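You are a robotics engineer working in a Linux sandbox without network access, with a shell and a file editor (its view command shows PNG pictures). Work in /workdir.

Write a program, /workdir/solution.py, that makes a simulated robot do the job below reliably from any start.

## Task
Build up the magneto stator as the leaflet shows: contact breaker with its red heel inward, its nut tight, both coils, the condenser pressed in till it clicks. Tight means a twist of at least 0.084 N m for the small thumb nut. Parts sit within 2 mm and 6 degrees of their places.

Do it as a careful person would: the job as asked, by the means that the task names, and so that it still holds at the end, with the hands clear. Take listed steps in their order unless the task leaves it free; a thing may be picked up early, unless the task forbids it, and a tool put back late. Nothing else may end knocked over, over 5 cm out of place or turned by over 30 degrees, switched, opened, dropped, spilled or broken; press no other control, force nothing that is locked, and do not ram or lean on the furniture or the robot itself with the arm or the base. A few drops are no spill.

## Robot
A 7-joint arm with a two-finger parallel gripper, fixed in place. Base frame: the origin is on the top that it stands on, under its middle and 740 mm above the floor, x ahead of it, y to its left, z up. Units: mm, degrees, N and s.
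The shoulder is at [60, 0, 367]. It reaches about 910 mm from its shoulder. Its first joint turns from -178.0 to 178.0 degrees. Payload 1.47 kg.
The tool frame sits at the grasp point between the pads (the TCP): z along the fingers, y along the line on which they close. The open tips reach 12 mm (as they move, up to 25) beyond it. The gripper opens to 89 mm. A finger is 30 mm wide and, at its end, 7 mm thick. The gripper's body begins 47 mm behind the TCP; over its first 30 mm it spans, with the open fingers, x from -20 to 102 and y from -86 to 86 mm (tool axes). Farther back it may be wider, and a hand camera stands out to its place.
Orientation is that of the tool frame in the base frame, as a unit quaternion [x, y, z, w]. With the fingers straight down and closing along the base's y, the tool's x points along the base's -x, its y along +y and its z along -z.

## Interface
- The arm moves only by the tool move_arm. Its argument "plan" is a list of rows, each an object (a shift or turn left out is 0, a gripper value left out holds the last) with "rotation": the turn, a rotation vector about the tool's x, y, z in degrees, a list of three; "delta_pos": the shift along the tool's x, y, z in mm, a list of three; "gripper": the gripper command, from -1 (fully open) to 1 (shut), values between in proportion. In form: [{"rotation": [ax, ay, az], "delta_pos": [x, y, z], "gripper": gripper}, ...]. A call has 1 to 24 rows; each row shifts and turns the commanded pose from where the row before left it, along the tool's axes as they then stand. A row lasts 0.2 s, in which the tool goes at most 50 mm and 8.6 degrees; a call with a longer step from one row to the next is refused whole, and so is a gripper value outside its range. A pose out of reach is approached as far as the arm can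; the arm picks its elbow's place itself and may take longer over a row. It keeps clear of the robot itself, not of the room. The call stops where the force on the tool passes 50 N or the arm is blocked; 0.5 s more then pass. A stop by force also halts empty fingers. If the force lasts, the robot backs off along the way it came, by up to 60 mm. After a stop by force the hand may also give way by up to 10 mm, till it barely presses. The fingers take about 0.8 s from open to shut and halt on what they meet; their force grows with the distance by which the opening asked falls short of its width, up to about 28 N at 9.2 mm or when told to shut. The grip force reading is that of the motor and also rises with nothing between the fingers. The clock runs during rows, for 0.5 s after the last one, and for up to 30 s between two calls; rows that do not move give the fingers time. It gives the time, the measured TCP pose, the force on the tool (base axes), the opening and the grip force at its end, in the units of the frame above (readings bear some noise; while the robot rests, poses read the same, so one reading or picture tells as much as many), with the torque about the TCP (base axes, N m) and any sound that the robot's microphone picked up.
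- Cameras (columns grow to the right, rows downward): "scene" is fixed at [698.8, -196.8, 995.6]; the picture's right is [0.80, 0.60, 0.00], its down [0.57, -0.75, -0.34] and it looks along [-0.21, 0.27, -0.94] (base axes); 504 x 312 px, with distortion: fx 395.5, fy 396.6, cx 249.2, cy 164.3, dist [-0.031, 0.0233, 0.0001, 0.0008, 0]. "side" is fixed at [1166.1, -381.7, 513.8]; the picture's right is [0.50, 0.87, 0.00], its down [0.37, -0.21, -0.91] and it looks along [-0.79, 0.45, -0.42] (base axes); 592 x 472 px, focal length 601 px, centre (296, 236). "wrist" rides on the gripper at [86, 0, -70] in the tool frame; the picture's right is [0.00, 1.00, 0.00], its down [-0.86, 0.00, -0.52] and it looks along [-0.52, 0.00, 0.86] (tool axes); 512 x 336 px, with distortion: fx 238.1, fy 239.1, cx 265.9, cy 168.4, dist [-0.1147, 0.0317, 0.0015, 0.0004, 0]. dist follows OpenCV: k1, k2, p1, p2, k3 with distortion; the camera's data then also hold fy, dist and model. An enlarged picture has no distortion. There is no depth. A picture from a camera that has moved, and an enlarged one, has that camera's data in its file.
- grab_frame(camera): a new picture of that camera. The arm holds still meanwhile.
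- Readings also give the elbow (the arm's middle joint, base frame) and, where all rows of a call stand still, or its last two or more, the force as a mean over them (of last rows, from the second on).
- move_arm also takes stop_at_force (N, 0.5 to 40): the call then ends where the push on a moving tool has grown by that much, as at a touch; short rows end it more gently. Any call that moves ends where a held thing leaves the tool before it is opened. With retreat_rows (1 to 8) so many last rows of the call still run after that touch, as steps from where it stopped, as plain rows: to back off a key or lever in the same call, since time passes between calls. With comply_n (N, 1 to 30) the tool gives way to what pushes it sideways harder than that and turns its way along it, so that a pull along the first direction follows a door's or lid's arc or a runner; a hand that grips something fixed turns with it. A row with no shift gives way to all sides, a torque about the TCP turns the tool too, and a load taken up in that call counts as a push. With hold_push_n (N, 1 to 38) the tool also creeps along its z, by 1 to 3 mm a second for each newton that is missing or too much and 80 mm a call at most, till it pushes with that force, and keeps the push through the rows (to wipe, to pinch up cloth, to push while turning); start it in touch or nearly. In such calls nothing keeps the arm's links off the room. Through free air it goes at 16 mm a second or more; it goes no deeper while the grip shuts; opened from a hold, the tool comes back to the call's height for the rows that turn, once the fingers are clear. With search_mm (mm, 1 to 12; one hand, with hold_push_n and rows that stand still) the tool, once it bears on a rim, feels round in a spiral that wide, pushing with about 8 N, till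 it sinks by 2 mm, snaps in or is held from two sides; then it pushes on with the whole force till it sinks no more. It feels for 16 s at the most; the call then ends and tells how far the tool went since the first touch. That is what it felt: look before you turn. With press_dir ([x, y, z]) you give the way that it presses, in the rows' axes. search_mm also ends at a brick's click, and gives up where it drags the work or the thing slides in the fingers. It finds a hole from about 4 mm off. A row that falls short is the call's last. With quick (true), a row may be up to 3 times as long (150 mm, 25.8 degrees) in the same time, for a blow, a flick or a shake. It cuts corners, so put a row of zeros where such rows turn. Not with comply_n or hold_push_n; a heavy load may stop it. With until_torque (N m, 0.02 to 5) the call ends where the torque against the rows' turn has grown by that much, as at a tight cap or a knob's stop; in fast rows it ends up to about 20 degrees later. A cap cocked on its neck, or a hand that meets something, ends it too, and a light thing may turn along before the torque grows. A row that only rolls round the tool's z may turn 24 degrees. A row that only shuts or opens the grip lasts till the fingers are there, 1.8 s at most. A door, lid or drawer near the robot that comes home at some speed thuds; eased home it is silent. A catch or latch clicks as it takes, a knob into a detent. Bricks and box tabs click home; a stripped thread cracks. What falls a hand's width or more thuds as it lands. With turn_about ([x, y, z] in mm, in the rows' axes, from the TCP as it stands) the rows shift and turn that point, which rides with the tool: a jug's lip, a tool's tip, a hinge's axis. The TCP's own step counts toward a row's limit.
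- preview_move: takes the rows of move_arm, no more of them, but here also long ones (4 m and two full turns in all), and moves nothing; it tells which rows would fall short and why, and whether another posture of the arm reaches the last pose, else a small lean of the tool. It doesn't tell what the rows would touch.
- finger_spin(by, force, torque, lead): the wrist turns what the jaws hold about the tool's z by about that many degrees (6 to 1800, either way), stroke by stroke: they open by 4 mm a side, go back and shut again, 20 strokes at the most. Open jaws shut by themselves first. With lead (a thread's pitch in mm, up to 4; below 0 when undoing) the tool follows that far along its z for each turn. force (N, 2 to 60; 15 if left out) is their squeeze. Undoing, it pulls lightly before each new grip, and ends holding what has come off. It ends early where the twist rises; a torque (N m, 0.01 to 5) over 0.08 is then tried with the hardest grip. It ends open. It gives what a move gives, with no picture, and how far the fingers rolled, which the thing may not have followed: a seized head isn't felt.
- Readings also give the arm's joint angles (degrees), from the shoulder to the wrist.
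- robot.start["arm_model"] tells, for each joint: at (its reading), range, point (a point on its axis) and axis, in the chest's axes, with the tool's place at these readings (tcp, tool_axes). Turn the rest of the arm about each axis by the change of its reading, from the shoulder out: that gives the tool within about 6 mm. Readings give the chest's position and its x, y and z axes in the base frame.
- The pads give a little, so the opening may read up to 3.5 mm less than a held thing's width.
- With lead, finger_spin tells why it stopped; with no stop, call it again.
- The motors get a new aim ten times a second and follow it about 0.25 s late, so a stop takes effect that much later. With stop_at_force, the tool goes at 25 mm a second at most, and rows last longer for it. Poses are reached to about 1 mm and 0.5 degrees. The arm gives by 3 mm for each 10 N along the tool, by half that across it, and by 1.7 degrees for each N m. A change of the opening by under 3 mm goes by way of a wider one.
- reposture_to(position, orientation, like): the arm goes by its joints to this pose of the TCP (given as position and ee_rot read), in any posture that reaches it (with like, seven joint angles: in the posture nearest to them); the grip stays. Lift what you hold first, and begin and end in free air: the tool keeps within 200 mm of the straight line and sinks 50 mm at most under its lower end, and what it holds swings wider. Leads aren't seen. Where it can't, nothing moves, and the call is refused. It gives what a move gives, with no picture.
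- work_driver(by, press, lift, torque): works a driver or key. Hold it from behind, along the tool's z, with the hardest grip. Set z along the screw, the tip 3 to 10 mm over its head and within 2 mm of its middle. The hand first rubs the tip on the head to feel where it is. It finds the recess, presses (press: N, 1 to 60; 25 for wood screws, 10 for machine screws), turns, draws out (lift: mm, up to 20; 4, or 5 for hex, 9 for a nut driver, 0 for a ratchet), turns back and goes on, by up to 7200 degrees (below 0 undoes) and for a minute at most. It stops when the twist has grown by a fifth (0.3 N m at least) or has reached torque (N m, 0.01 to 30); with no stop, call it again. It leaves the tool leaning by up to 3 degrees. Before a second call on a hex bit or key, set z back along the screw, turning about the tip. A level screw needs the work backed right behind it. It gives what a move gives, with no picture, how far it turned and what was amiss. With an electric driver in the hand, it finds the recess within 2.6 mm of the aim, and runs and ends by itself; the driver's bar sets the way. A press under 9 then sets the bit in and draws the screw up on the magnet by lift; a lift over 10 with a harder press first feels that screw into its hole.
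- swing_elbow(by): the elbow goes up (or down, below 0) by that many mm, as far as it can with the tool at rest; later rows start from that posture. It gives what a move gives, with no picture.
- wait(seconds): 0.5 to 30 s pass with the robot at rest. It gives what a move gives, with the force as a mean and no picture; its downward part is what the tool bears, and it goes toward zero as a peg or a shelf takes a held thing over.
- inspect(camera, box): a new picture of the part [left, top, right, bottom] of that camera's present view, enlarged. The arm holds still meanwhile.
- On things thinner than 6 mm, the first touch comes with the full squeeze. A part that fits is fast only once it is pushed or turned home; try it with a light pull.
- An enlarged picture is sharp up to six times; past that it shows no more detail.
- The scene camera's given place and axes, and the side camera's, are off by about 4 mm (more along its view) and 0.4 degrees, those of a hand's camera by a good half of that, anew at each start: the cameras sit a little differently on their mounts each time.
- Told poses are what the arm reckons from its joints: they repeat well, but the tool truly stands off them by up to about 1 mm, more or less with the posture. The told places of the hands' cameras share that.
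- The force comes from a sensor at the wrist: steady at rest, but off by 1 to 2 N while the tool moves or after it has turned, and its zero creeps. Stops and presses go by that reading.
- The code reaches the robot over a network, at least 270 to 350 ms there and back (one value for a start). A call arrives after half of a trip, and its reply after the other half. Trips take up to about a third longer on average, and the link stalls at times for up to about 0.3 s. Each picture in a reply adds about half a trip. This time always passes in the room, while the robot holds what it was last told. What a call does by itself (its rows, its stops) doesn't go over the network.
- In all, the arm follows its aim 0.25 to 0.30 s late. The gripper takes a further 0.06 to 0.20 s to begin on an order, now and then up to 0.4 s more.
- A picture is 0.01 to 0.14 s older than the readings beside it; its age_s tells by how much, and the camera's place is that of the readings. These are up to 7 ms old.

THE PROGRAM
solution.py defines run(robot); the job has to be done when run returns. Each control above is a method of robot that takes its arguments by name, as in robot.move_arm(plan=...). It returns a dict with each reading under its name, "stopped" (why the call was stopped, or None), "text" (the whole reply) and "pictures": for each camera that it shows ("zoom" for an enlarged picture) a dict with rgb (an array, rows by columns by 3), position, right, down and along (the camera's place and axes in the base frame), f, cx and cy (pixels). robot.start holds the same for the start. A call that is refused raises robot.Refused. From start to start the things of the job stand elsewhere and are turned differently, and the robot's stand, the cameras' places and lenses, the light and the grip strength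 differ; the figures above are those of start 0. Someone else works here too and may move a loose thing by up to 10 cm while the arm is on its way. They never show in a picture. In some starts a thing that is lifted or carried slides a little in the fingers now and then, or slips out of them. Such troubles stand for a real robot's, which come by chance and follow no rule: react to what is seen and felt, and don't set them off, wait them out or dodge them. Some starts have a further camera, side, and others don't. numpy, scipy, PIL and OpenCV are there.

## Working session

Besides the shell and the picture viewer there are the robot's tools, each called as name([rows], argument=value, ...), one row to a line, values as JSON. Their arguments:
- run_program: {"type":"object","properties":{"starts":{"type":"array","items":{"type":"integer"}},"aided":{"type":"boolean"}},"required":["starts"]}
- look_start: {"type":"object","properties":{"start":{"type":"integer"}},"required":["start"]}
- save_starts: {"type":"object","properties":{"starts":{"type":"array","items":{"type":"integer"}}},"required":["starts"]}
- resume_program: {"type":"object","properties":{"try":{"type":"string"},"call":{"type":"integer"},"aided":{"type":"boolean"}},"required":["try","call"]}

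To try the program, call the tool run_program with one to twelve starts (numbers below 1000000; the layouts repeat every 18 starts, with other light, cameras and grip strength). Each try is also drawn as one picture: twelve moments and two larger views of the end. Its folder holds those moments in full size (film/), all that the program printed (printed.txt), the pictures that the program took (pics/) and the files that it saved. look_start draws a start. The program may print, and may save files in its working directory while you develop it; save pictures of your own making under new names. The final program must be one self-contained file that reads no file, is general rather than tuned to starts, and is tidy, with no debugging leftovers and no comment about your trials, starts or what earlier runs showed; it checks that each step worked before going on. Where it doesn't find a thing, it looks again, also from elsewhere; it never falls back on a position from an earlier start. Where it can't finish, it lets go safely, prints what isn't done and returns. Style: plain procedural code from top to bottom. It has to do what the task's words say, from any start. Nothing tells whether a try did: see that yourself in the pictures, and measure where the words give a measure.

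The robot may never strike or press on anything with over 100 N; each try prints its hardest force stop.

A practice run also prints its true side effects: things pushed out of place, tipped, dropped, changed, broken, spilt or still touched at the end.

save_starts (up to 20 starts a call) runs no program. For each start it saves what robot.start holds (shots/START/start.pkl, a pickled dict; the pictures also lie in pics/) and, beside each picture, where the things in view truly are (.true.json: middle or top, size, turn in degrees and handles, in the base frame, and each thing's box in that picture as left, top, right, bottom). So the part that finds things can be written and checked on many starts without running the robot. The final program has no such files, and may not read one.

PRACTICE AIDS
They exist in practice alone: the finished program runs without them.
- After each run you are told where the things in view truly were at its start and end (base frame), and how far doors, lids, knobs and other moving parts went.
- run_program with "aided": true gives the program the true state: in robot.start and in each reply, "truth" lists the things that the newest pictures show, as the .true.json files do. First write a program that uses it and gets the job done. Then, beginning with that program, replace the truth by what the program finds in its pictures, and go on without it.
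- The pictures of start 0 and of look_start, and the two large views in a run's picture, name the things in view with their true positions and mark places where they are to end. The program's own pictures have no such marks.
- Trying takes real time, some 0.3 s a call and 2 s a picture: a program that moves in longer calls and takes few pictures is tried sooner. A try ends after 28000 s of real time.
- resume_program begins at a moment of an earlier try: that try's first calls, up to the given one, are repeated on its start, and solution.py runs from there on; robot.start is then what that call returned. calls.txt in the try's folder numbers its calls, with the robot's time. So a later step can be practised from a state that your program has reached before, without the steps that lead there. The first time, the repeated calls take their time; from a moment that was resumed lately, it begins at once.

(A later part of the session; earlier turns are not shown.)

```bash
cd /workdir; cat src/10_head.py src/20_models.py src/30_vision.py
```

```text
"""Builds up the magneto stator: breaker, thumb nut, condenser, ignition coil, lighting coil.

Lengths are in mm and angles in degrees. A pose is a 4 x 4 matrix. Each thing has a model of
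edges and coloured spots, which is searched for in a picture and then fitted to it.
"""
from types import SimpleNamespace

import cv2
import numpy as np
from scipy.optimize import least_squares
from scipy.spatial.transform import Rotation

inv = np.linalg.inv
norm = np.linalg.norm
UP = np.array([0.0, 0.0, 1.0])


# ---------------------------------------------------------------- geometry

def pose(at=(0, 0, 0), turn=(0, 0, 0)):
    """The pose with a given place and rotation vector."""
    result = np.eye(4)
    result[:3, :3] = Rotation.from_rotvec(np.radians(turn)).as_matrix()
    result[:3, 3] = at
    return result


def flat_pose(x, y, z, yaw=0.0):
    return pose((x, y, z), (0, 0, yaw))


def carry(frame, points):
    """Points given in a frame, as seen from outside it."""
    return np.asarray(points, float) @ frame[:3, :3].T + frame[:3, 3]


def turn_of(frame):
    return np.degrees(Rotation.from_matrix(frame[:3, :3]).as_rotvec())


def yaw_of(frame):
    return np.degrees(np.arctan2(frame[1, 0], frame[0, 0]))


def tilt_of(frame):
    return np.degrees(np.arccos(np.clip(frame[2, 2], -1, 1)))


def unit(vectors):
    return vectors / (norm(vectors, axis=-1, keepdims=True) + 1e-12)


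def ramp(value, zero, one):
    return np.clip((value - zero) / (one - zero), 0, 1)


def box_corners(low, high):
    return np.array([(x, y, z) for x in (low[0], high[0]) for y in (low[1], high[1]) for z in (low[2], high[2])], float)


# ---------------------------------------------------------------- models of the things

BLUE, GOLD, RED, GREY, DARK, WHITE, DULL = range(7)
NEAR, FAR = 1, -1
ANY, BRIGHTER, DARKER = (0, 0, 0), (0.7, 0.6, 0.3), (-0.58, -0.58, -0.58)
WARMER, COOLER, REDDER = (0.7, 0.1, -0.8), (-0.7, -0.1, 0.8), (0.8, -0.5, -0.3)


def edge(points, tangents, inside=ANY, weight=1.0, bulge=0.0, half=0):
    """Edge samples. Outlines run anticlockwise, and `inside` tells how the colour differs within.

    A sample with a bulge lies on a round thing's axis and stands for its silhouette.
    With `half`, an outline counts only on the side NEAR to the camera, or FAR from it.
    """
    rest = np.tile([bulge, weight, *inside, half], (len(points), 1))
    return np.hstack([points, unit(np.asarray(tangents, float)), rest])


def ring(x, y, z, radius, count, **look):
    angle = (np.arange(count) + 0.5) * 2 * np.pi / count
    c, s = np.cos(angle), np.sin(angle)
    return edge(np.c_[x + radius * c, y + radius * s, z + 0 * c], np.c_[-s, c, 0 * c], **look)


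def line(start, end, count, **look):
    start, end = np.array(start, float), np.array(end, float)
    share = (np.arange(count)[:, None] + 0.5) / count
    return edge(start + share * (end - start), np.tile(end - start, (count, 1)), **look)


def path(corners, z, spacing, **look):
    return np.vstack([line((*a, z), (*b, z), max(1, round(norm(np.subtract(b, a)) / spacing)), **look)
                      for a, b in zip(corners, corners[1:])])


def rectangle(half_x, half_y, z, spacing, corner, **look):
    corners = []
    for quarter, (x, y) in enumerate(((1, 1), (-1, 1), (-1, -1), (1, -1))):
        for angle in np.radians(90 * quarter + np.linspace(0, 90, 1 + round(1.6 * corner / spacing + 0.6))):
            corners.append((x * (half_x - corner) + corner * np.cos(angle), y * (half_y - corner) + corner * np.sin(angle)))
    return path(corners + corners[:1], z, spacing, **look)


def post(x, y, low, high, radius, count, **look):
    return np.vstack([line((x, y, low), (x, y, high), count, bulge=radius, **look),
                      line((x, y, high), (x, y, low), count, bulge=radius, **look)])


def spots(colour, z, places, share):
    """Places of one colour, which together have that share in a match."""
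    return np.array([(x, y, z, colour, share / len(places)) for x, y in places], float)


def circle(radius, count, x=0.0):
    return [(x + radius * np.cos(a), radius * np.sin(a)) for a in np.arange(count) * 2 * np.pi / count]


def mirrored(places):
    return [(sx * x, sy * y) for x, y in places for sx in (-1, 1) for sy in (-1, 1)]


def model(name, low, high, top, grain, period, edges, paint, rough=()):
    """`top` is the height of the main face, `grain` the search step, `period` the turn after which
    the thing looks the same (0 if round). Rough edges serve for the search but not for the fit."""
    return SimpleNamespace(name=name, low=np.array(low, float), high=np.array(high, float), top=top, grain=grain,
                           period=period, edges=np.vstack(edges), all_edges=np.vstack([*edges, *rough]),
                           paint=np.vstack(paint))


def coil_model(name, colour, other_colour):
    """The holes lie along x, and the straight side faces +y."""
    arc = [(46 * np.sin(a), 25 - 46 * np.cos(a)) for a in np.radians(np.linspace(26.8, 67.8, 12))]
    pole = [(20, -5.5), *arc, (20, 7.8)]
    edges = [ring(x, 0, 14.5, 2.25, 16, inside=DARKER, weight=1.5) for x in (-27, 27)]
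    for outline in (pole, [(-x, y) for x, y in pole[::-1]]):
        edges += [path(outline, 14.5, 2), path(outline, 5.5, 3, half=NEAR, weight=0.5)]
    flanges = [line((x, -9, 20.3), (x, 9, 20.3), 8) for x in (-16.4, 16.4)]
    winding = mirrored([(3, 2), (9, 2), (3, 6), (9, 6)])
    paint = [spots(colour, 19.5, winding, 0.3), spots(other_colour, 19.5, winding, -0.2),
             spots(GREY, 14.5, [(-33, 2), (33, 2), (-25, -7), (25, -7)], 0.1)]
    return model(name, (-42.5, -16, 0), (42.5, 10, 20), 14.5, 1.2, 360, edges, paint, flanges)


PLATE = model(
    "stator plate", (-65, -56, 0), (65, 56, 52), 31, 1.5, 360,
    [ring(0, 0, 30.85, 48.6, 120, inside=BRIGHTER), ring(-43, 0, 31.1, 3, 16, inside=WARMER, weight=2),
     ring(43, 0, 31.1, 3, 16, inside=WARMER, weight=2), ring(0, 0, 35.1, 7.87, 24, inside=DARKER),
     ring(0, 0, 35, 11.14, 24, weight=0.5), ring(0, 33, 39.05, 12.47, 32), ring(0, 33, 39.05, 10.48, 28),
     *[post(x, y, 41, 50, 2, 5) for x, y in mirrored([(25, 27)])],
     rectangle(64.7, 55.75, 15.35, 5, 3, inside=COOLER, weight=0.7)],
    [spots(BLUE, 16, mirrored([(58, 49), (58, 33), (42, 49)]), 0.25), spots(GREY, 31, circle(20, 8), 0.05),
     spots(DARK, 35, circle(3, 4), 0.05), spots(GOLD, 31, circle(1, 3, -43), 0.08),
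     spots(RED, 31, circle(1, 3, 43), 0.08)])
BREAKER = model(
    "contact breaker", (-15, -8.5, 0), (15, 16, 10), 10, 0.6, 360,
    [rectangle(14.95, 7.46, 10, 1.2, 3), ring(-9, 0, 10, 2.25, 20, inside=DARKER), ring(8, 0, 10, 2.45, 20, inside=DARKER),
     rectangle(14.95, 7.46, 0, 1.2, 3, half=NEAR, weight=0.7),
     path([(-0.7, 9), (-3, 15.9), (-5.9, 15.9), (-8.2, 9)], 9.55, 1.5)],
    [spots(RED, 9.5, [(-4.5, 10), (-4.5, 12), (-4.5, 14), (-6, 11), (-3, 11)], 0.3),
     spots(GREY, 10, mirrored([(3, 4), (12, 4)]), 0.1)])
NUT = model(
    "thumb nut", (-6.5, -6.5, 0), (6.5, 6.5, 21), 21, 0.3, 0,
    [ring(0, 0, 20.57, 2.25, 24, inside=DARKER, half=FAR), ring(0, 0, 21, 2.66, 24), ring(0, 0, 21, 5.29, 40),
     post(0, 0, 7, 19, 6.58, 10, inside=WARMER), ring(0, 0, 0.3, 5.83, 24, inside=WARMER, half=NEAR)],
    [spots(GOLD, 21, circle(4, 8), 0.2), spots(GOLD, 10, circle(2, 4), 0.15), spots(DARK, 21, circle(0.7, 3), 0.1)])
CONDENSER = model(
    "condenser", (-9, -9, 0), (9, 9, 28), 25.6, 0.4, 0,
    [ring(0, 0, 25.62, 7.55, 48, inside=DARKER, half=FAR), ring(0, 0, 24.95, 7.55, 48, inside=DARKER, half=NEAR),
     ring(0, 0, 27.56, 2.45, 24, inside=WARMER, half=FAR), ring(0, 0, 25.62, 2.45, 24, inside=WARMER, half=NEAR),
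     ring(0, 0, 24.95, 8.45, 32, weight=0.5, half=NEAR), ring(0, 0, 24.3, 9.05, 40, weight=0.5),
     post(0, 0, 3, 22, 9.05, 12), ring(0, 0, 0.96, 9.05, 32, half=NEAR)],
    [spots(GOLD, 28, circle(0.8, 3), 0.2), spots(DARK, 25.6, circle(5.3, 8), 0.15), spots(GREY, 25.6, circle(6, 8), 0.1)])
IGNITION = coil_model("ignition coil", GOLD, RED)
LIGHTING = coil_model("lighting coil", RED, GOLD)
BOARD = model(
    "board", (-100, -85, 0), (100, 85, 20), 20, 4.0, 180,
    [rectangle(100, 85, 20, 10, 4, inside=BRIGHTER)],
    [spots(WHITE, 20, mirrored([(88, 73), (88, 25), (45, 73), (0, 73), (45, 25)]), 0.3),
     spots(DULL, 20, mirrored([(116, 60), (116, 20), (75, 101), (25, 101)]), 0.25)])


# The leaflet leans back from its lower edge, which runs along x. Only its lower row of pictures is modelled.
LEAFLET_FACE = pose(turn=(61, 0, 0))
LEAFLET = model(
    "leaflet", (-210, 0, 0), (210, 193, 265), 0, 6.0, 360,
    [path([(-210, 90), (-210, 0), (210, 0), (210, 90)], 0, 10, inside=BRIGHTER)],
    [spots(WHITE, 0, [(x, 10) for x in range(-190, 191, 38)] + [(x, 118) for x in (-155, -55, 45)], 0.25),
     spots(DULL, 0, [(x, -22) for x in range(-190, 191, 38)], 0.1), spots(GREY, 0, [(-150, 60), (-50, 60)], 0.1),
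     spots(DARK, 0, [(20, 62), (75, 55), (118, 40), (185, 40), (118, 95), (185, 95)], 0.15)])
for table in (LEAFLET.all_edges[:, :3], LEAFLET.all_edges[:, 3:6], LEAFLET.paint[:, :3]):
    table[:] = carry(LEAFLET_FACE, table)


def fitting(part, seat, width, grip, entry, caught, floor, push):
    """How a part is put on. Its `seat` is given on the plate, whose x points to the orange dot and whose y
    to the socket. The pads hold it `width` apart, with the middle of their tips at `grip`. It meets the plate
    `entry` over its seat and stays on by itself below `caught`. The finger tips keep above `floor`."""
    vars(part).update(seat=seat, width=width, grip=grip, entry=entry, caught=caught, floor=floor, push=push)
    return part


PARTS = (fitting(BREAKER, flat_pose(0, -31, 31), 24, (-2, 4, 2.5), entry=18, caught=11, floor=36, push=10),
         fitting(NUT, flat_pose(8, -31, 41), 13, (0, 0, 13), entry=8, caught=5.8, floor=53.5, push=7),
         fitting(CONDENSER, flat_pose(0, 33, 31), 18, (0, 0, 13), entry=8, caught=4, floor=36, push=14),
         fitting(IGNITION, flat_pose(-25, 0, 32, -90), 20, (0, 0, 6.5), entry=14.5, caught=11, floor=41.5, push=10),
         fitting(LIGHTING, flat_pose(25, 0, 32, 90), 20, (0, 0, 6.5), entry=14.5, caught=11, floor=41.5, push=10))

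# ---------------------------------------------------------------- seeing

def make_view(picture, blocks=()):
    """A picture with its camera. Blocks are boxes (pose, low, high) that hide what is behind them."""
    camera = np.eye(4)
    camera[:3] = np.column_stack([picture[key] for key in ("right", "down", "along", "position")])
    camera[:3, :3] = Rotation.from_matrix(camera[:3, :3]).as_matrix()
    return SimpleNamespace(rgb=cv2.GaussianBlur(np.asarray(picture["rgb"], np.float32), (0, 0), 0.7),
                           pose=camera, blocks=list(blocks), dist=picture.get("dist"),
                           focal=np.array([picture["f"], picture.get("fy", picture["f"])]),
                           centre=np.array([picture["cx"], picture["cy"]]))


def project(view, points):
    local = (points - view.pose[:3, 3]) @ view.pose[:3, :3]
    ray = local[..., :2] / np.maximum(local[..., 2:], 1.0)
    if view.dist is not None:
        r2 = np.minimum((ray ** 2).sum(-1, keepdims=True), 3.0)
        ray = ray * (1 + view.dist[0] * r2 + view.dist[1] * r2 ** 2)
    return ray * view.focal + view.centre


def in_sight(view, points):
    """Which points are within the picture and not behind a block."""
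    pixels = project(view, points)
    seen = ((pixels > 2) & (pixels < np.array(view.rgb.shape[1::-1]) - 3)).all(-1)
    for frame, low, high in view.blocks:
        eye = carry(inv(frame), view.pose[:3, 3])
        way = carry(inv(frame), points) - eye + 1e-9
        a, b = (low - eye) / way, (high - eye) / way
        enter, leave = np.minimum(a, b).max(-1), np.maximum(a, b).min(-1)
        seen &= ~((enter < leave) & (enter < 1) & (leave > 0))
    return seen


def pixel_size(view, point):
    return (point - view.pose[:3, 3]) @ view.pose[:3, 2] / view.focal[0]


def placed_edges(view, edges, frame):
    """Points and tangents of a model's edges in the base frame, and which of them face the camera."""
    points, tangents = carry(frame, edges[:, :3]), edges[:, 3:6] @ frame[:3, :3].T
    to_eye = view.pose[:3, 3] - points
    points = points + edges[:, 6:7] * unit(np.cross(tangents, to_eye))
    facing = (edges[:, 11] == 0) | (edges[:, 11] * (np.cross(tangents, frame[:3, 2]) * unit(to_eye)).sum(1) > 0.1)
    return points, tangents, facing


def feature_maps(rgb, seen, width):
    """Per pixel: the strength of an edge in each of 12 directions, then the likeness to each colour."""
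    log = np.log(rgb + 15)
    gx, gy = (cv2.Sobel(log, cv2.CV_32F, *order, scale=0.125) for order in ((1, 0), (0, 1)))
    along, across, power = (cv2.GaussianBlur(part.mean(2), (0, 0), 0.6)
                            for part in (gx * gx - gy * gy, 2 * gx * gy, gx * gx + gy * gy))
    gain = 1 / (power + 0.03 ** 2)
    maps = [gain * (along * np.cos(a) + across * np.sin(a)) for a in np.arange(12) * np.pi / 6]
    log = np.log(rgb + 6)
    ruddy, sallow, light = log[..., 0] - log[..., 1], log[..., 1] - log[..., 2], log.mean(2)
    weight = seen.astype(np.float32) + 1e-4
    contrast = light - cv2.blur(light * weight, (width, width)) / cv2.blur(weight, (width, width))
    grey = ramp(np.maximum(abs(ruddy) * 1.3, abs(sallow)), 0.4, 0.22)
    white = grey * ramp(contrast, -0.05, 0.15)
    maps += [ramp(ruddy + sallow, -0.02, -0.2), ramp(sallow, 0.35, 0.65) * ramp(ruddy, 0.55, 0.35),
             ramp(ruddy, 0.25, 0.42), grey, ramp(contrast, -0.1, -0.5), white, 1 - white]
    return np.stack(maps).astype(np.float32) * cv2.erode(seen.astype(np.float32), np.ones((3, 3)))


def scan(view, thing, frames, reach, grain=None, count=1):
    """Slides a model, in each of the given poses, up to `reach` along its main face.

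    Gives the best places as (score, pose); the score is 1 for a perfect match.
    """
    plane = frames[0] @ flat_pose(0, 0, thing.top)
    pixel = pixel_size(view, plane[:3, 3])
    step = max(grain or thing.grain, 0.8 * pixel)
    eye = carry(inv(plane), view.pose[:3, 3])

    def on_plane(points):
        points = carry(inv(plane), points)
        return (eye[:2] + (points[:, :2] - eye[:2]) * eye[2] / (eye[2] - points[:, 2:])) / step

    edges, templates = thing.all_edges, []
    for frame in frames:
        points, tangents, facing = placed_edges(view, edges, frame)
        places = on_plane(points[facing])
        way = on_plane((points + 0.1 * tangents)[facing]) - places
        direction = np.round(np.arctan2(way[:, 0], -way[:, 1]) * 12 / np.pi) % 12
        weights = edges[facing, 7] / edges[facing, 7].sum() * (1 - thing.paint[:, 4].clip(0).sum())
        places = np.round(np.vstack([places, on_plane(carry(frame, thing.paint[:, :3]))])).astype(int)
        templates.append((places, np.r_[direction, 12 + thing.paint[:, 3]].astype(int), np.r_[weights, thing.paint[:, 4]]))

    slide, rim = int(np.ceil(reach / step)), max(abs(places).max() for places, _, _ in templates)
    ticks = np.arange(-slide - rim, slide + rim + 1) * step
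    grid = carry(plane, np.dstack([*np.meshgrid(ticks, ticks), np.zeros((len(ticks),) * 2)]))
    rgb = cv2.GaussianBlur(view.rgb, (0, 0), 0.4 * step / pixel) if step > 1.5 * pixel else view.rgb
    flat = cv2.remap(rgb, project(view, grid).astype(np.float32), None, cv2.INTER_LINEAR, borderMode=cv2.BORDER_REPLICATE)
    maps = feature_maps(flat, in_sight(view, grid), 3 * rim)

    size = 2 * slide + 1
    best, which = np.full((size, size), -1, np.float32), np.zeros((size, size), int)
    for index, (places, channels, weights) in enumerate(templates):
        score = np.zeros((size, size), np.float32)
        for (x, y), channel, weight in zip((places + rim).tolist(), channels.tolist(), weights.tolist()):
            score += weight * maps[channel, y:y + size, x:x + size]
        which[score > best] = index
        best = np.maximum(best, score)
    found = []
    for _ in range(count):
        y, x = np.unravel_index(best.argmax(), best.shape)
        shift = plane[:3, :2] @ ((x - slide) * step, (y - slide) * step)
        found.append((float(best[y, x]), pose(shift) @ frames[which[y, x]]))
        cv2.circle(best, (int(x), int(y)), int(rim), -1, -1)
    return found


def find_edges(view, edges, frame, width):
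    """Looks across each edge in sight, about `width` pixels either way, for its place in the picture."""
    points, tangents, facing = placed_edges(view, edges, frame)
    use = facing & in_sight(view, points)
    if use.sum() < 12:
        return None
    points, tangents, inside = points[use], tangents[use], edges[use, 8:11]
    pixels = project(view, points)
    way = unit(project(view, points + 0.1 * tangents) - pixels)
    normals = np.c_[way[:, 1], -way[:, 0]]
    offsets = np.arange(-round(4 * width) - 3, round(4 * width) + 4) / 2
    places = pixels[:, None] + normals[:, None] * offsets[:, None]
    profile = sum(cv2.remap(view.rgb, (places + side * way[:, None]).astype(np.float32), None, cv2.INTER_LINEAR,
                            borderMode=cv2.BORDER_REPLICATE) for side in (-1, 0, 1)) / 3
    change = profile[:, 4:] - profile[:, :-4]
    signed = np.maximum((change * inside[:, None]).sum(2), 0)
    strength = np.where(inside.any(1)[:, None], signed, norm(change, axis=2)) / (profile.mean((1, 2))[:, None] + 30)
    left, middle, right, offsets = strength[:, :-2], strength[:, 1:-1], strength[:, 2:], offsets[3:-3]
    trust = middle ** 2 / (middle ** 2 + 0.08 ** 2) * ((middle >= left) & (middle > right))
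    pick = (np.arange(len(points)), (trust * middle ** 0.3 * np.exp(-0.5 * (offsets / width) ** 2)).argmax(1))
    bend = np.minimum(left[pick] - 2 * middle[pick] + right[pick], -1e-6)
    miss = offsets[pick[1]] + np.clip(0.25 * (left[pick] - right[pick]) / bend, -0.25, 0.25)
    return SimpleNamespace(use=use, points=points, pixels=pixels, normals=normals, miss=miss, trust=trust[pick])


def fit(view, thing, frame, prior, spread, reach):
    """Fits a model's edges to the picture, starting within `reach` of them.

    `spread` tells how far (x, y, z, then turns, in the thing's axes) it may well be from `prior`.
    Gives the share of the edges in sight that were found, and the pose.
    """
    pivot = flat_pose(0, 0, thing.top)
    pixel = pixel_size(view, carry(frame, pivot[:3, 3]))
    finest = max(1.5, 0.2 / pixel)
    stiffness = 1 / np.array(spread, float) ** 2
    for width in [*np.geomspace(max(reach / pixel, finest), finest, 5), finest, finest]:
        found = find_edges(view, thing.edges, frame, width)
        if found is None:
            return 0.0, frame
        arms, axes = found.points - carry(frame, pivot[:3, 3]), frame[:3, :3].T
        motions = [*axes, *[np.cross(np.radians(axis), arms) for axis in axes]]
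        slope = np.column_stack([((project(view, found.points + 0.01 * motion) - found.pixels) * found.normals).sum(1)
                                 for motion in motions]) / 0.01
        gap = inv(frame @ pivot) @ prior @ pivot
        pull, move, weight = stiffness * np.r_[gap[:3, 3], turn_of(gap)], np.zeros(6), thing.edges[found.use, 7]
        for _ in range(4):
            heed = weight * found.trust / (1 + ((found.miss - slope @ move) / (0.4 * width)) ** 2) * (1.2 / width) ** 2
            move = np.linalg.solve(slope.T * heed @ slope + np.diag(stiffness), slope.T * heed @ found.miss + pull)
        frame = frame @ pivot @ pose(move[:3], move[3:]) @ inv(pivot)
    near = abs(found.miss - slope @ move) < 0.75 * finest
    return float((weight * found.trust * near).sum() / weight.sum()), frame


def turned(frame, thing, yaws=None):
    """A pose in the given turns about its z, or in all that look different."""
    yaws = range(0, thing.period, 5) if yaws is None else yaws
    return [frame @ flat_pose(0, 0, 0, yaw) for yaw in (yaws if thing.period else [0])]


def match(view, thing, frames, reach, spread):
    """Searches for a thing and fits it. Gives the quality of the match, from 0 to 1, and the pose."""
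    best = (0.0, frames[0])
    for score, rough in scan(view, thing, frames, reach, count=1 + 2 * (reach > 40)):
        closer = scan(view, thing, turned(rough, thing, (0, -1, 1, -2, 2, -3, 3)), 2 * thing.grain, thing.grain / 2.5)[0][1]
        share, frame = fit(view, thing, closer, closer, spread, thing.grain / 2)
        visible = in_sight(view, carry(frame, thing.all_edges[:, :3])).mean()
        quality = min(share, score / max(visible, 0.3))
        if quality > best[0]:
            best = (quality, frame)
    return best
```

```bash
cd /workdir; cat src/40_arm.py src/50_find.py
```

```text
# ---------------------------------------------------------------- the arm

# What is known in this run: the last reply, the commanded pose, where things lie, what is held.
now = SimpleNamespace()

DOWN = pose(turn=(180, 0, 0))
FULLY_OPEN = 88.8


class Trouble(Exception):
    """A step did not work, and may be tried again."""


def command(name, **arguments):
    try:
        now.reply = getattr(now.robot, name)(**arguments)
    except now.robot.Refused as refusal:
        raise Trouble(f"{name} was refused: {refusal}")
    sounds = now.reply["text"].partition("heard:")[2].partition("\n")[0]
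    now.clicked = "snap" in sounds or now.clicked and "pop" not in sounds
    return now.reply


def tool():
    """The measured pose of the tool."""
    frame = pose(now.reply["position"])
    frame[:3, :3] = Rotation.from_quat(now.reply["ee_rot"]).as_matrix()
    return frame


def raised(frame, height):
    return pose((0, 0, height)) @ frame


def tip_reach(opening):
    """How far the finger tips stand beyond the TCP."""
    return np.interp(opening, (0, 20, 31, 45, 60, 75, FULLY_OPEN), (24.5, 25, 24.5, 23, 20.5, 16.5, 12))


def swing(goal, joints):
    """Takes the tool to a pose by its joints. Tells whether it got there unstopped."""
    stopped = command("reposture_to", position=goal[:3, 3].tolist(), like=list(map(float, joints)),
                      orientation=Rotation.from_matrix(goal[:3, :3]).as_quat().tolist())["stopped"]
    command("wait", seconds=0.5)
    now.aim = tool() if stopped else goal
    return not stopped


def glide(goal, step=40.0, **options):
    """Takes the tool straight to a pose in rows of at most `step`. Tells whether it got there unstopped."""
    start, way, turn = now.aim, goal[:3, 3] - now.aim[:3, 3], turn_of(inv(now.aim) @ goal)
    count = int(np.ceil(max(norm(way) / step, norm(turn) / 6, 1)))
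    rows = [{"delta_pos": ((start @ pose(turn=turn * i / count))[:3, :3].T @ way / count).tolist(),
             "rotation": (turn / count).tolist()} for i in range(count)]
    now.aim = goal
    for first in range(0, count, 24):
        reply = command("move_arm", plan=rows[first:first + 24], **options)
        if "left the tool" in (reply["stopped"] or ""):
            now.aim = tool()
            raise Trouble("the part has slipped out of the fingers")
        if reply["stopped"]:
            share = (tool()[:3, 3] - start[:3, 3]) @ way / max(way @ way, 0.01)
            now.aim = pose(share * way) @ start @ pose(turn=np.clip(share, 0, 1) * turn)
            return False
        if "out of reach" in reply["text"]:
            swing(tool(), reply["joint angles"])
            return False
    return True


def set_fingers(opening):
    """Opens to that width, or shuts with the full force at 0. Gives the opening reached."""
    command("move_arm", plan=[{"gripper": float(np.clip(1 - 2 * opening / FULLY_OPEN, -1, 1))}, {}, {}])
    return now.reply["opening"]


def chain(joints):
    """The tool's pose at these joint angles, and each joint's axis and a point on it."""
    arm, frame, axes, points = now.arm, now.chest, [], []
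    for angle, axis, point in zip(joints - np.array(arm["at"]), unit(np.array(arm["axis"])), np.array(arm["point"])):
        axes.append(frame[:3, :3] @ axis)
        points.append(carry(frame, point))
        turn = np.eye(4)
        turn[:3, :3] = cv2.Rodrigues(np.radians(angle) * axis)[0]
        turn[:3, 3] = point - turn[:3, :3] @ point
        frame = frame @ turn
    end = pose(arm["tcp"])
    end[:3, :3] = np.array(arm["tool_axes"]).T
    return frame @ end, np.array(axes), np.array(points)


def posture(goal):
    """Joint angles for a pose with the elbow up and no joint near its end, or None."""
    away = goal[:2, 3] - now.shoulder[:2]
    bearing, out = np.degrees(np.arctan2(away[1], away[0])), ramp(norm(away), 200, 700)
    free, ranges = [0, 1, 3, 4, 5, 6], np.array(now.arm["range"])
    for swivel in (0, 15, -15):
        joints = np.array([bearing, 55 * out, swivel, 165 - 95 * out, 0, 20 + 30 * out, bearing - yaw_of(goal)])
        for _ in range(20):
            frame, axes, points = chain(joints)
            error = np.r_[goal[:3, 3] - frame[:3, 3], 5 * turn_of(goal @ inv(frame))]
            if norm(error) < 0.5:
                break
            slope = np.hstack([np.radians(np.cross(axes, frame[:3, 3] - points)), 5 * axes])[free].T
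            joints[free] += np.clip(np.linalg.solve(slope.T @ slope + 0.01 * np.eye(6), slope.T @ error), -20, 20)
        joints[6] = (joints[6] + 180) % 360 - 180
        within = (joints > ranges[:, 0] + 3) & (joints < ranges[:, 1] - 3)
        if norm(error) >= 0.5 or joints[3] < 40 or not within[:6].all():
            return None
        if within[6]:
            return joints
    return None


# ---------------------------------------------------------------- keeping clear

def box_points(low, high, spacing):
    ticks = [np.linspace(a, b, int(np.ceil((b - a) / spacing)) + 1) for a, b in zip(low, high)]
    points = np.stack(np.meshgrid(*ticks), -1).reshape(-1, 3)
    return points[((points == low) | (points == high)).any(1)]


def finger_boxes(opening):
    """Both fingers, each as a thin tip, a thicker middle and its links, in the tool's axes."""
    tip, inner = tip_reach(opening), opening / 2
    boxes = []
    for thickness, low, high in ((8, tip - 5, tip), (13, -5, tip - 5), (18, -25, -5)):
        boxes += [(np.array([-15, inner, low]), np.array([15, inner + thickness, high])),
                  (np.array([-15, -inner - thickness, low]), np.array([15, -inner, high]))]
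    return boxes


def lowest_finger(frame, opening):
    """The height of the fingers' lowest corner with the tool in that pose."""
    return min(carry(frame, box_corners(*box))[:, 2].min() for box in finger_boxes(opening))


def hand_points(opening):
    links = 66 + max(0, opening - 31) * 0.35
    body = [((-15, -links, -60), (15, links, -33)), ((-27, -51, -100), (27, 51, -47)), ((-45, -51, -280), (45, 51, -100)),
            ((-57, -17, -120), (0, 17, -80)), ((20, -22, -125), (105, 22, -55))]
    return np.vstack([box_points(low, high, 6) for low, high in finger_boxes(opening)]
                     + [box_points(low, high, 16) for low, high in body])


def obstacles(without=()):
    """Boxes as (pose, low, high, rounding about z, the gap to keep)."""
    base = np.eye(4)
    boxes = [(base, (-135, -130, 0), (135, 220, 100), 0, 8), (base, (60, 0, 0), (60, 0, 420), 65, 15),
             (base, (-100, 180, 0), (-100, 180, 1000), 40, 15)]
    for thing, frame in now.lies.values():
        if thing is LEAFLET:
            boxes.append((frame @ LEAFLET_FACE, (-215, 0, -60), (215, 305, 0), 0, 25))
        elif thing.name not in without:
            boxes.append((frame, thing.low, thing.high, 0, 5))
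    return boxes


def crowding(points, boxes):
    """By how much the points fall short of the gap to keep, at the worst."""
    worst = 0.0
    for frame, low, high, rounding, gap in boxes:
        local = carry(inv(frame), points)
        outside = np.maximum(low - local, local - high)
        beside = norm(np.maximum(outside[:, :2], 0), axis=1) + np.minimum(outside[:, :2].max(1), 0) - rounding
        worst = max(worst, gap - np.maximum(beside, outside[:, 2]).min())
    return worst


def travel(goal):
    """Takes the tool through free air to a pose, over a higher way where the direct one is not clear."""
    points, without = hand_points(now.reply["opening"]), ()
    if now.held:
        thing, in_hand = now.held
        points, without = np.vstack([points, carry(in_hand, box_points(thing.low, thing.high, 8))]), [thing.name]
    boxes = obstacles(without)
    allowed = 1 + max(crowding(carry(end, points), boxes) for end in (now.aim, goal))
    for height in (0, 40, 100, 180, 260):
        start, end = (frame @ pose((0, 0, -max(0, min(height, 340 - frame[2, 3])))) for frame in (now.aim, goal))
        first, last = posture(start) if height else np.array(now.reply["joint angles"]), posture(end)
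        if first is None or last is None:
            continue
        way = [chain(first + share * (last - first))[0] for share in np.linspace(0, 1, 25)]
        if max(crowding(carry(frame, points), boxes) for frame in way) <= allowed:
            break
    else:
        raise Trouble("no clear way")
    if (height and not glide(start)) or not swing(end, last) or (height and not glide(goal)):
        raise Trouble("stopped on the way")



# ---------------------------------------------------------------- finding things

GOOD = 0.48
LYING = (20, 20, 0.8, 0.5, 0.5, 20)
TABLE, BOARD_TOP, RAILS = 0, 20, 27


def lies(thing):
    return now.lies[thing.name][1]


def known(thing):
    return thing.name in now.lies


def remember(thing, frame):
    now.lies[thing.name] = (thing, flat_pose(*frame[:3, 3], yaw_of(frame) if thing.period else 0))


def look(camera, thing=None, frame=None, margin=0.0):
    """A new picture, enlarged on a thing if one is given."""
    lens = now.lenses[camera]
    if camera == "wrist":
        lens.pose = tool() @ now.camera @ now.mounting
    low, high = np.zeros(2), np.array(lens.rgb.shape[1::-1])
    if thing:
        grown = (margin, margin, 0)
        pixels = project(lens, carry(frame, box_corners(thing.low - grown, thing.high + grown))).clip(low, high)
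        half = np.clip(max(np.ptp(pixels, axis=0) / high), 1 / 6, 1) * high / 2
        middle = np.clip((pixels.min(0) + pixels.max(0)) / 2, half, high - half)
        low, high = middle - half, middle + half
    picture = now.robot.inspect(camera=camera, box=[int(round(v)) for v in (*low, *high)])["pictures"]["zoom"]
    gap = max(now.reply["opening"], now.held[0].width + 1.5 if now.held else 0)
    blocks = [(tool(), *box) for box in finger_boxes(gap)] + [(tool(), np.array([-27, -70, -250]), np.array([27, 70, -40]))]
    if now.held and now.held[0] is not thing:
        blocks.append((tool() @ now.held[1], now.held[0].low, now.held[0].high))
    if thing is PLATE:
        blocks += [(frame @ part.seat, part.low + (0, 0, 1), part.high) for part in PARTS if part.name in now.placed]
    view = make_view(picture, blocks)
    if camera == "wrist":
        view.pose = pose(-now.offset) @ view.pose @ now.mounting
    return view


def spot(view, thing, frames, reach, good=GOOD):
    """Looks in a picture for a thing within `reach` of one of the poses, and remembers it if it is there."""
    quality, frame = match(view, thing, frames, reach, LYING)
    note("spot", thing.name, reach, quality, vec(frame))
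    if quality > good:
        remember(thing, frame)
    return quality > good


def look_around(camera):
    """Looks with one camera for the plate, the leaflet and, on the boards, the parts, where not yet found."""
    wide = look(camera)
    eye, along = wide.pose[:3, 3], wide.pose[:3, 2]
    middle = flat_pose(*(eye - along * eye[2] / along[2])[:2], 0)
    if not known(PLATE):
        for _, rough in scan(wide, PLATE, turned(middle, PLATE, range(0, 180, 10)), 600, 4, 2):
            if spot(look(camera, PLATE, rough, 30), PLATE, turned(rough, PLATE), 25):
                break
    if known(PLATE) and not known(LEAFLET):
        for _, rough in scan(wide, LEAFLET, turned(lies(PLATE), LEAFLET), 450, count=2):
            score, frame = scan(wide, LEAFLET, turned(rough, LEAFLET, range(-6, 7, 2)), 50, 4)[0]
            note("leaflet", score, vec(frame))
            if score > 0.85:
                remember(LEAFLET, frame)
                break
    missing = [part for part in PARTS if not known(part) and part.name not in now.placed]
    boards = [board for score, board in scan(wide, BOARD, turned(middle, BOARD), 600, 5, 2) if score > 0.6 and missing]
    views = [look(camera, BOARD, board, 25) for board in boards]
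    for part in missing:
        height = RAILS if part is BREAKER else BOARD_TOP
        matches = [match(view, part, turned(raised(board, height), part), 125, LYING) for view, board in zip(views, boards)]
        quality, frame = max(matches, key=lambda found: found[0], default=(0, None))
        note("board", part.name, quality, frame is not None and vec(frame))
        taken = [lies(other) for other in PARTS if known(other)]
        if quality > (0.66 if part is BREAKER else 0.56 if part is CONDENSER else GOOD):
            if all(norm(frame[:2, 3] - place[:2, 3]) > 14 for place in taken):
                remember(part, frame)


def vantage(x, y, height, yaw):
    """A pose for looking down near a place, drawn in to where the arm reaches with ease."""
    away = np.array([x, y]) - now.shoulder[:2]
    x, y = now.shoulder[:2] + unit(away) * np.clip(norm(away), 280, 620)
    return flat_pose(x, y, height, np.degrees(np.arctan2(away[1], away[0])) + yaw) @ DOWN


def survey(wanted):
    """Looks from one place after another till the wanted things are found."""
    scene = now.lenses["scene"].pose
    middle = scene[:2, 3] - scene[:2, 2] * scene[2, 3] / scene[2, 2]
    look_around("scene")
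    for yaw, aside in ((90, 0), (-90, 0), (0, -40), (0, 40), (160, -25), (160, 25)):
        if all(map(known, wanted)):
            return
        centre = lies(PLATE)[:2, 3] if known(PLATE) else middle
        x, y, _ = carry(pose(now.shoulder, (0, 0, aside)), np.r_[centre - now.shoulder[:2], 0])
        if now.aim[2, 3] < 339:
            glide(raised(now.aim, min(60, 340 - now.aim[2, 3])))
        travel(vantage(x, y, 340, yaw))
        look_around("wrist")
        if not all(map(known, wanted)):
            look_around("scene")


def search_for(thing, last):
    """Finds again a thing that is not where it was: from here, from higher up, then all over the table."""
    now.lies.pop(thing.name, None)
    levels = [TABLE] if thing is PLATE else [TABLE, BOARD_TOP] + [RAILS] * (thing is BREAKER)
    yaws = range(-45, 46, 5) if thing is PLATE else None
    for yaw in (None, 0, 120, -120):
        if yaw is not None:
            travel(vantage(*last[:2, 3], 220, yaw))
        view = look("wrist") if yaw is None else look("wrist", thing, last, 130)
        found = []
        for level in levels:
            frames = turned(flat_pose(*last[:2, 3], level, yaw_of(last)), thing, yaws)
            for _, rough in scan(view, thing, frames, 160, count=1 if thing is PLATE else 2):
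                close = look("wrist", thing, rough, 12)
                found.append(match(close, thing, turned(rough, thing, yaws), 10, LYING))
        quality, frame = max(found, key=lambda entry: entry[0])
        note("search", thing.name, [round(entry[0], 2) for entry in found], vec(frame))
        if quality > (GOOD if thing is PLATE else 0.6):
            return remember(thing, frame)
    survey([thing])
    if not known(thing):
        raise Trouble(f"the {thing.name} is not to be seen")


def measure_plate():
    """Measures the plate closely. Where it has been moved, searches for it and tells so with False."""
    last = lies(PLATE)
    if spot(look("wrist", PLATE, last, 3), PLATE, turned(last, PLATE, (0, -3, 3)), 6, 0.36):
        return True
    search_for(PLATE, last)
    return False


def measure_part(part):
    """Measures closely a part that lies where it was last seen, and the height that it lies at."""
    view = look("wrist", part, lies(part), 3)
    _, frame = match(view, part, turned(lies(part), part, (0, -4, 4)), 3, LYING)
    for _ in range(3):
        _, frame = fit(view, part, frame, frame, (20, 20, 20, 0.5, 0.5, 20), part.grain)
    level = min((TABLE, BOARD_TOP, RAILS), key=lambda height: abs(height - frame[2, 3]))
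    if abs(level - frame[2, 3]) < 2.5:
        frame = flat_pose(*frame[:2, 3], level, yaw_of(frame))
    return spot(view, part, [frame], 3)


def calibrate():
    """Finds how the hand's camera truly sits, from three views of the plate round the tool's axis."""
    tools, cameras, seen = [], [], []
    for yaw in (-120, 0, 120):
        travel(vantage(*lies(PLATE)[:2, 3], 105, yaw))
        view = look("wrist", PLATE, lies(PLATE), 8)
        quality, frame = match(view, PLATE, turned(lies(PLATE), PLATE), 25, (20, 20, 3, 0.7, 0.7, 20))
        if quality < GOOD:
            search_for(PLATE, lies(PLATE))
            raise Trouble("the plate has moved")
        remember(PLATE, flat_pose(*frame[:2, 3], TABLE, yaw_of(frame)))
        tools.append(tool())
        cameras.append(view.pose)
        seen.append(inv(view.pose) @ frame)
    marks = np.array([(x, y, 36) for x, y in circle(30, 4)])

    def misses(values):
        mounting, plate = pose(values[:3], values[3:6]), lies(PLATE) @ flat_pose(*values[6:8], 0, values[8])
        gaps = [carry(camera @ mounting @ local, marks) - carry(plate, marks) for camera, local in zip(cameras, seen)]
        return np.r_[np.ravel(gaps) / 0.4, values[:3] / 2.5, values[3:6] / 0.25]

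    best = least_squares(misses, np.zeros(9))
    if abs(best.fun).max() > 4:
        raise Trouble("the views of the plate disagree")
    slope = np.vstack([np.hstack([frame[:2, :2], np.eye(2)]) for frame in tools])
    gaps = np.concatenate([carry(frame, now.camera[:3, 3])[:2] - camera[:2, 3] for frame, camera in zip(tools, cameras)])
    now.offset = np.r_[-np.linalg.lstsq(slope, gaps, rcond=None)[0][2:], 0]
    now.mounting, now.calibrated = pose(best.x[:3], best.x[3:6]), True
    now.camera = inv(tools[-1]) @ pose(-now.offset) @ cameras[-1]
    note("mounting", best.x[:6], abs(best.fun[:-6]).max() * 0.4, now.offset)
    remember(PLATE, pose(-now.offset) @ cameras[-1] @ now.mounting @ seen[-1])
```

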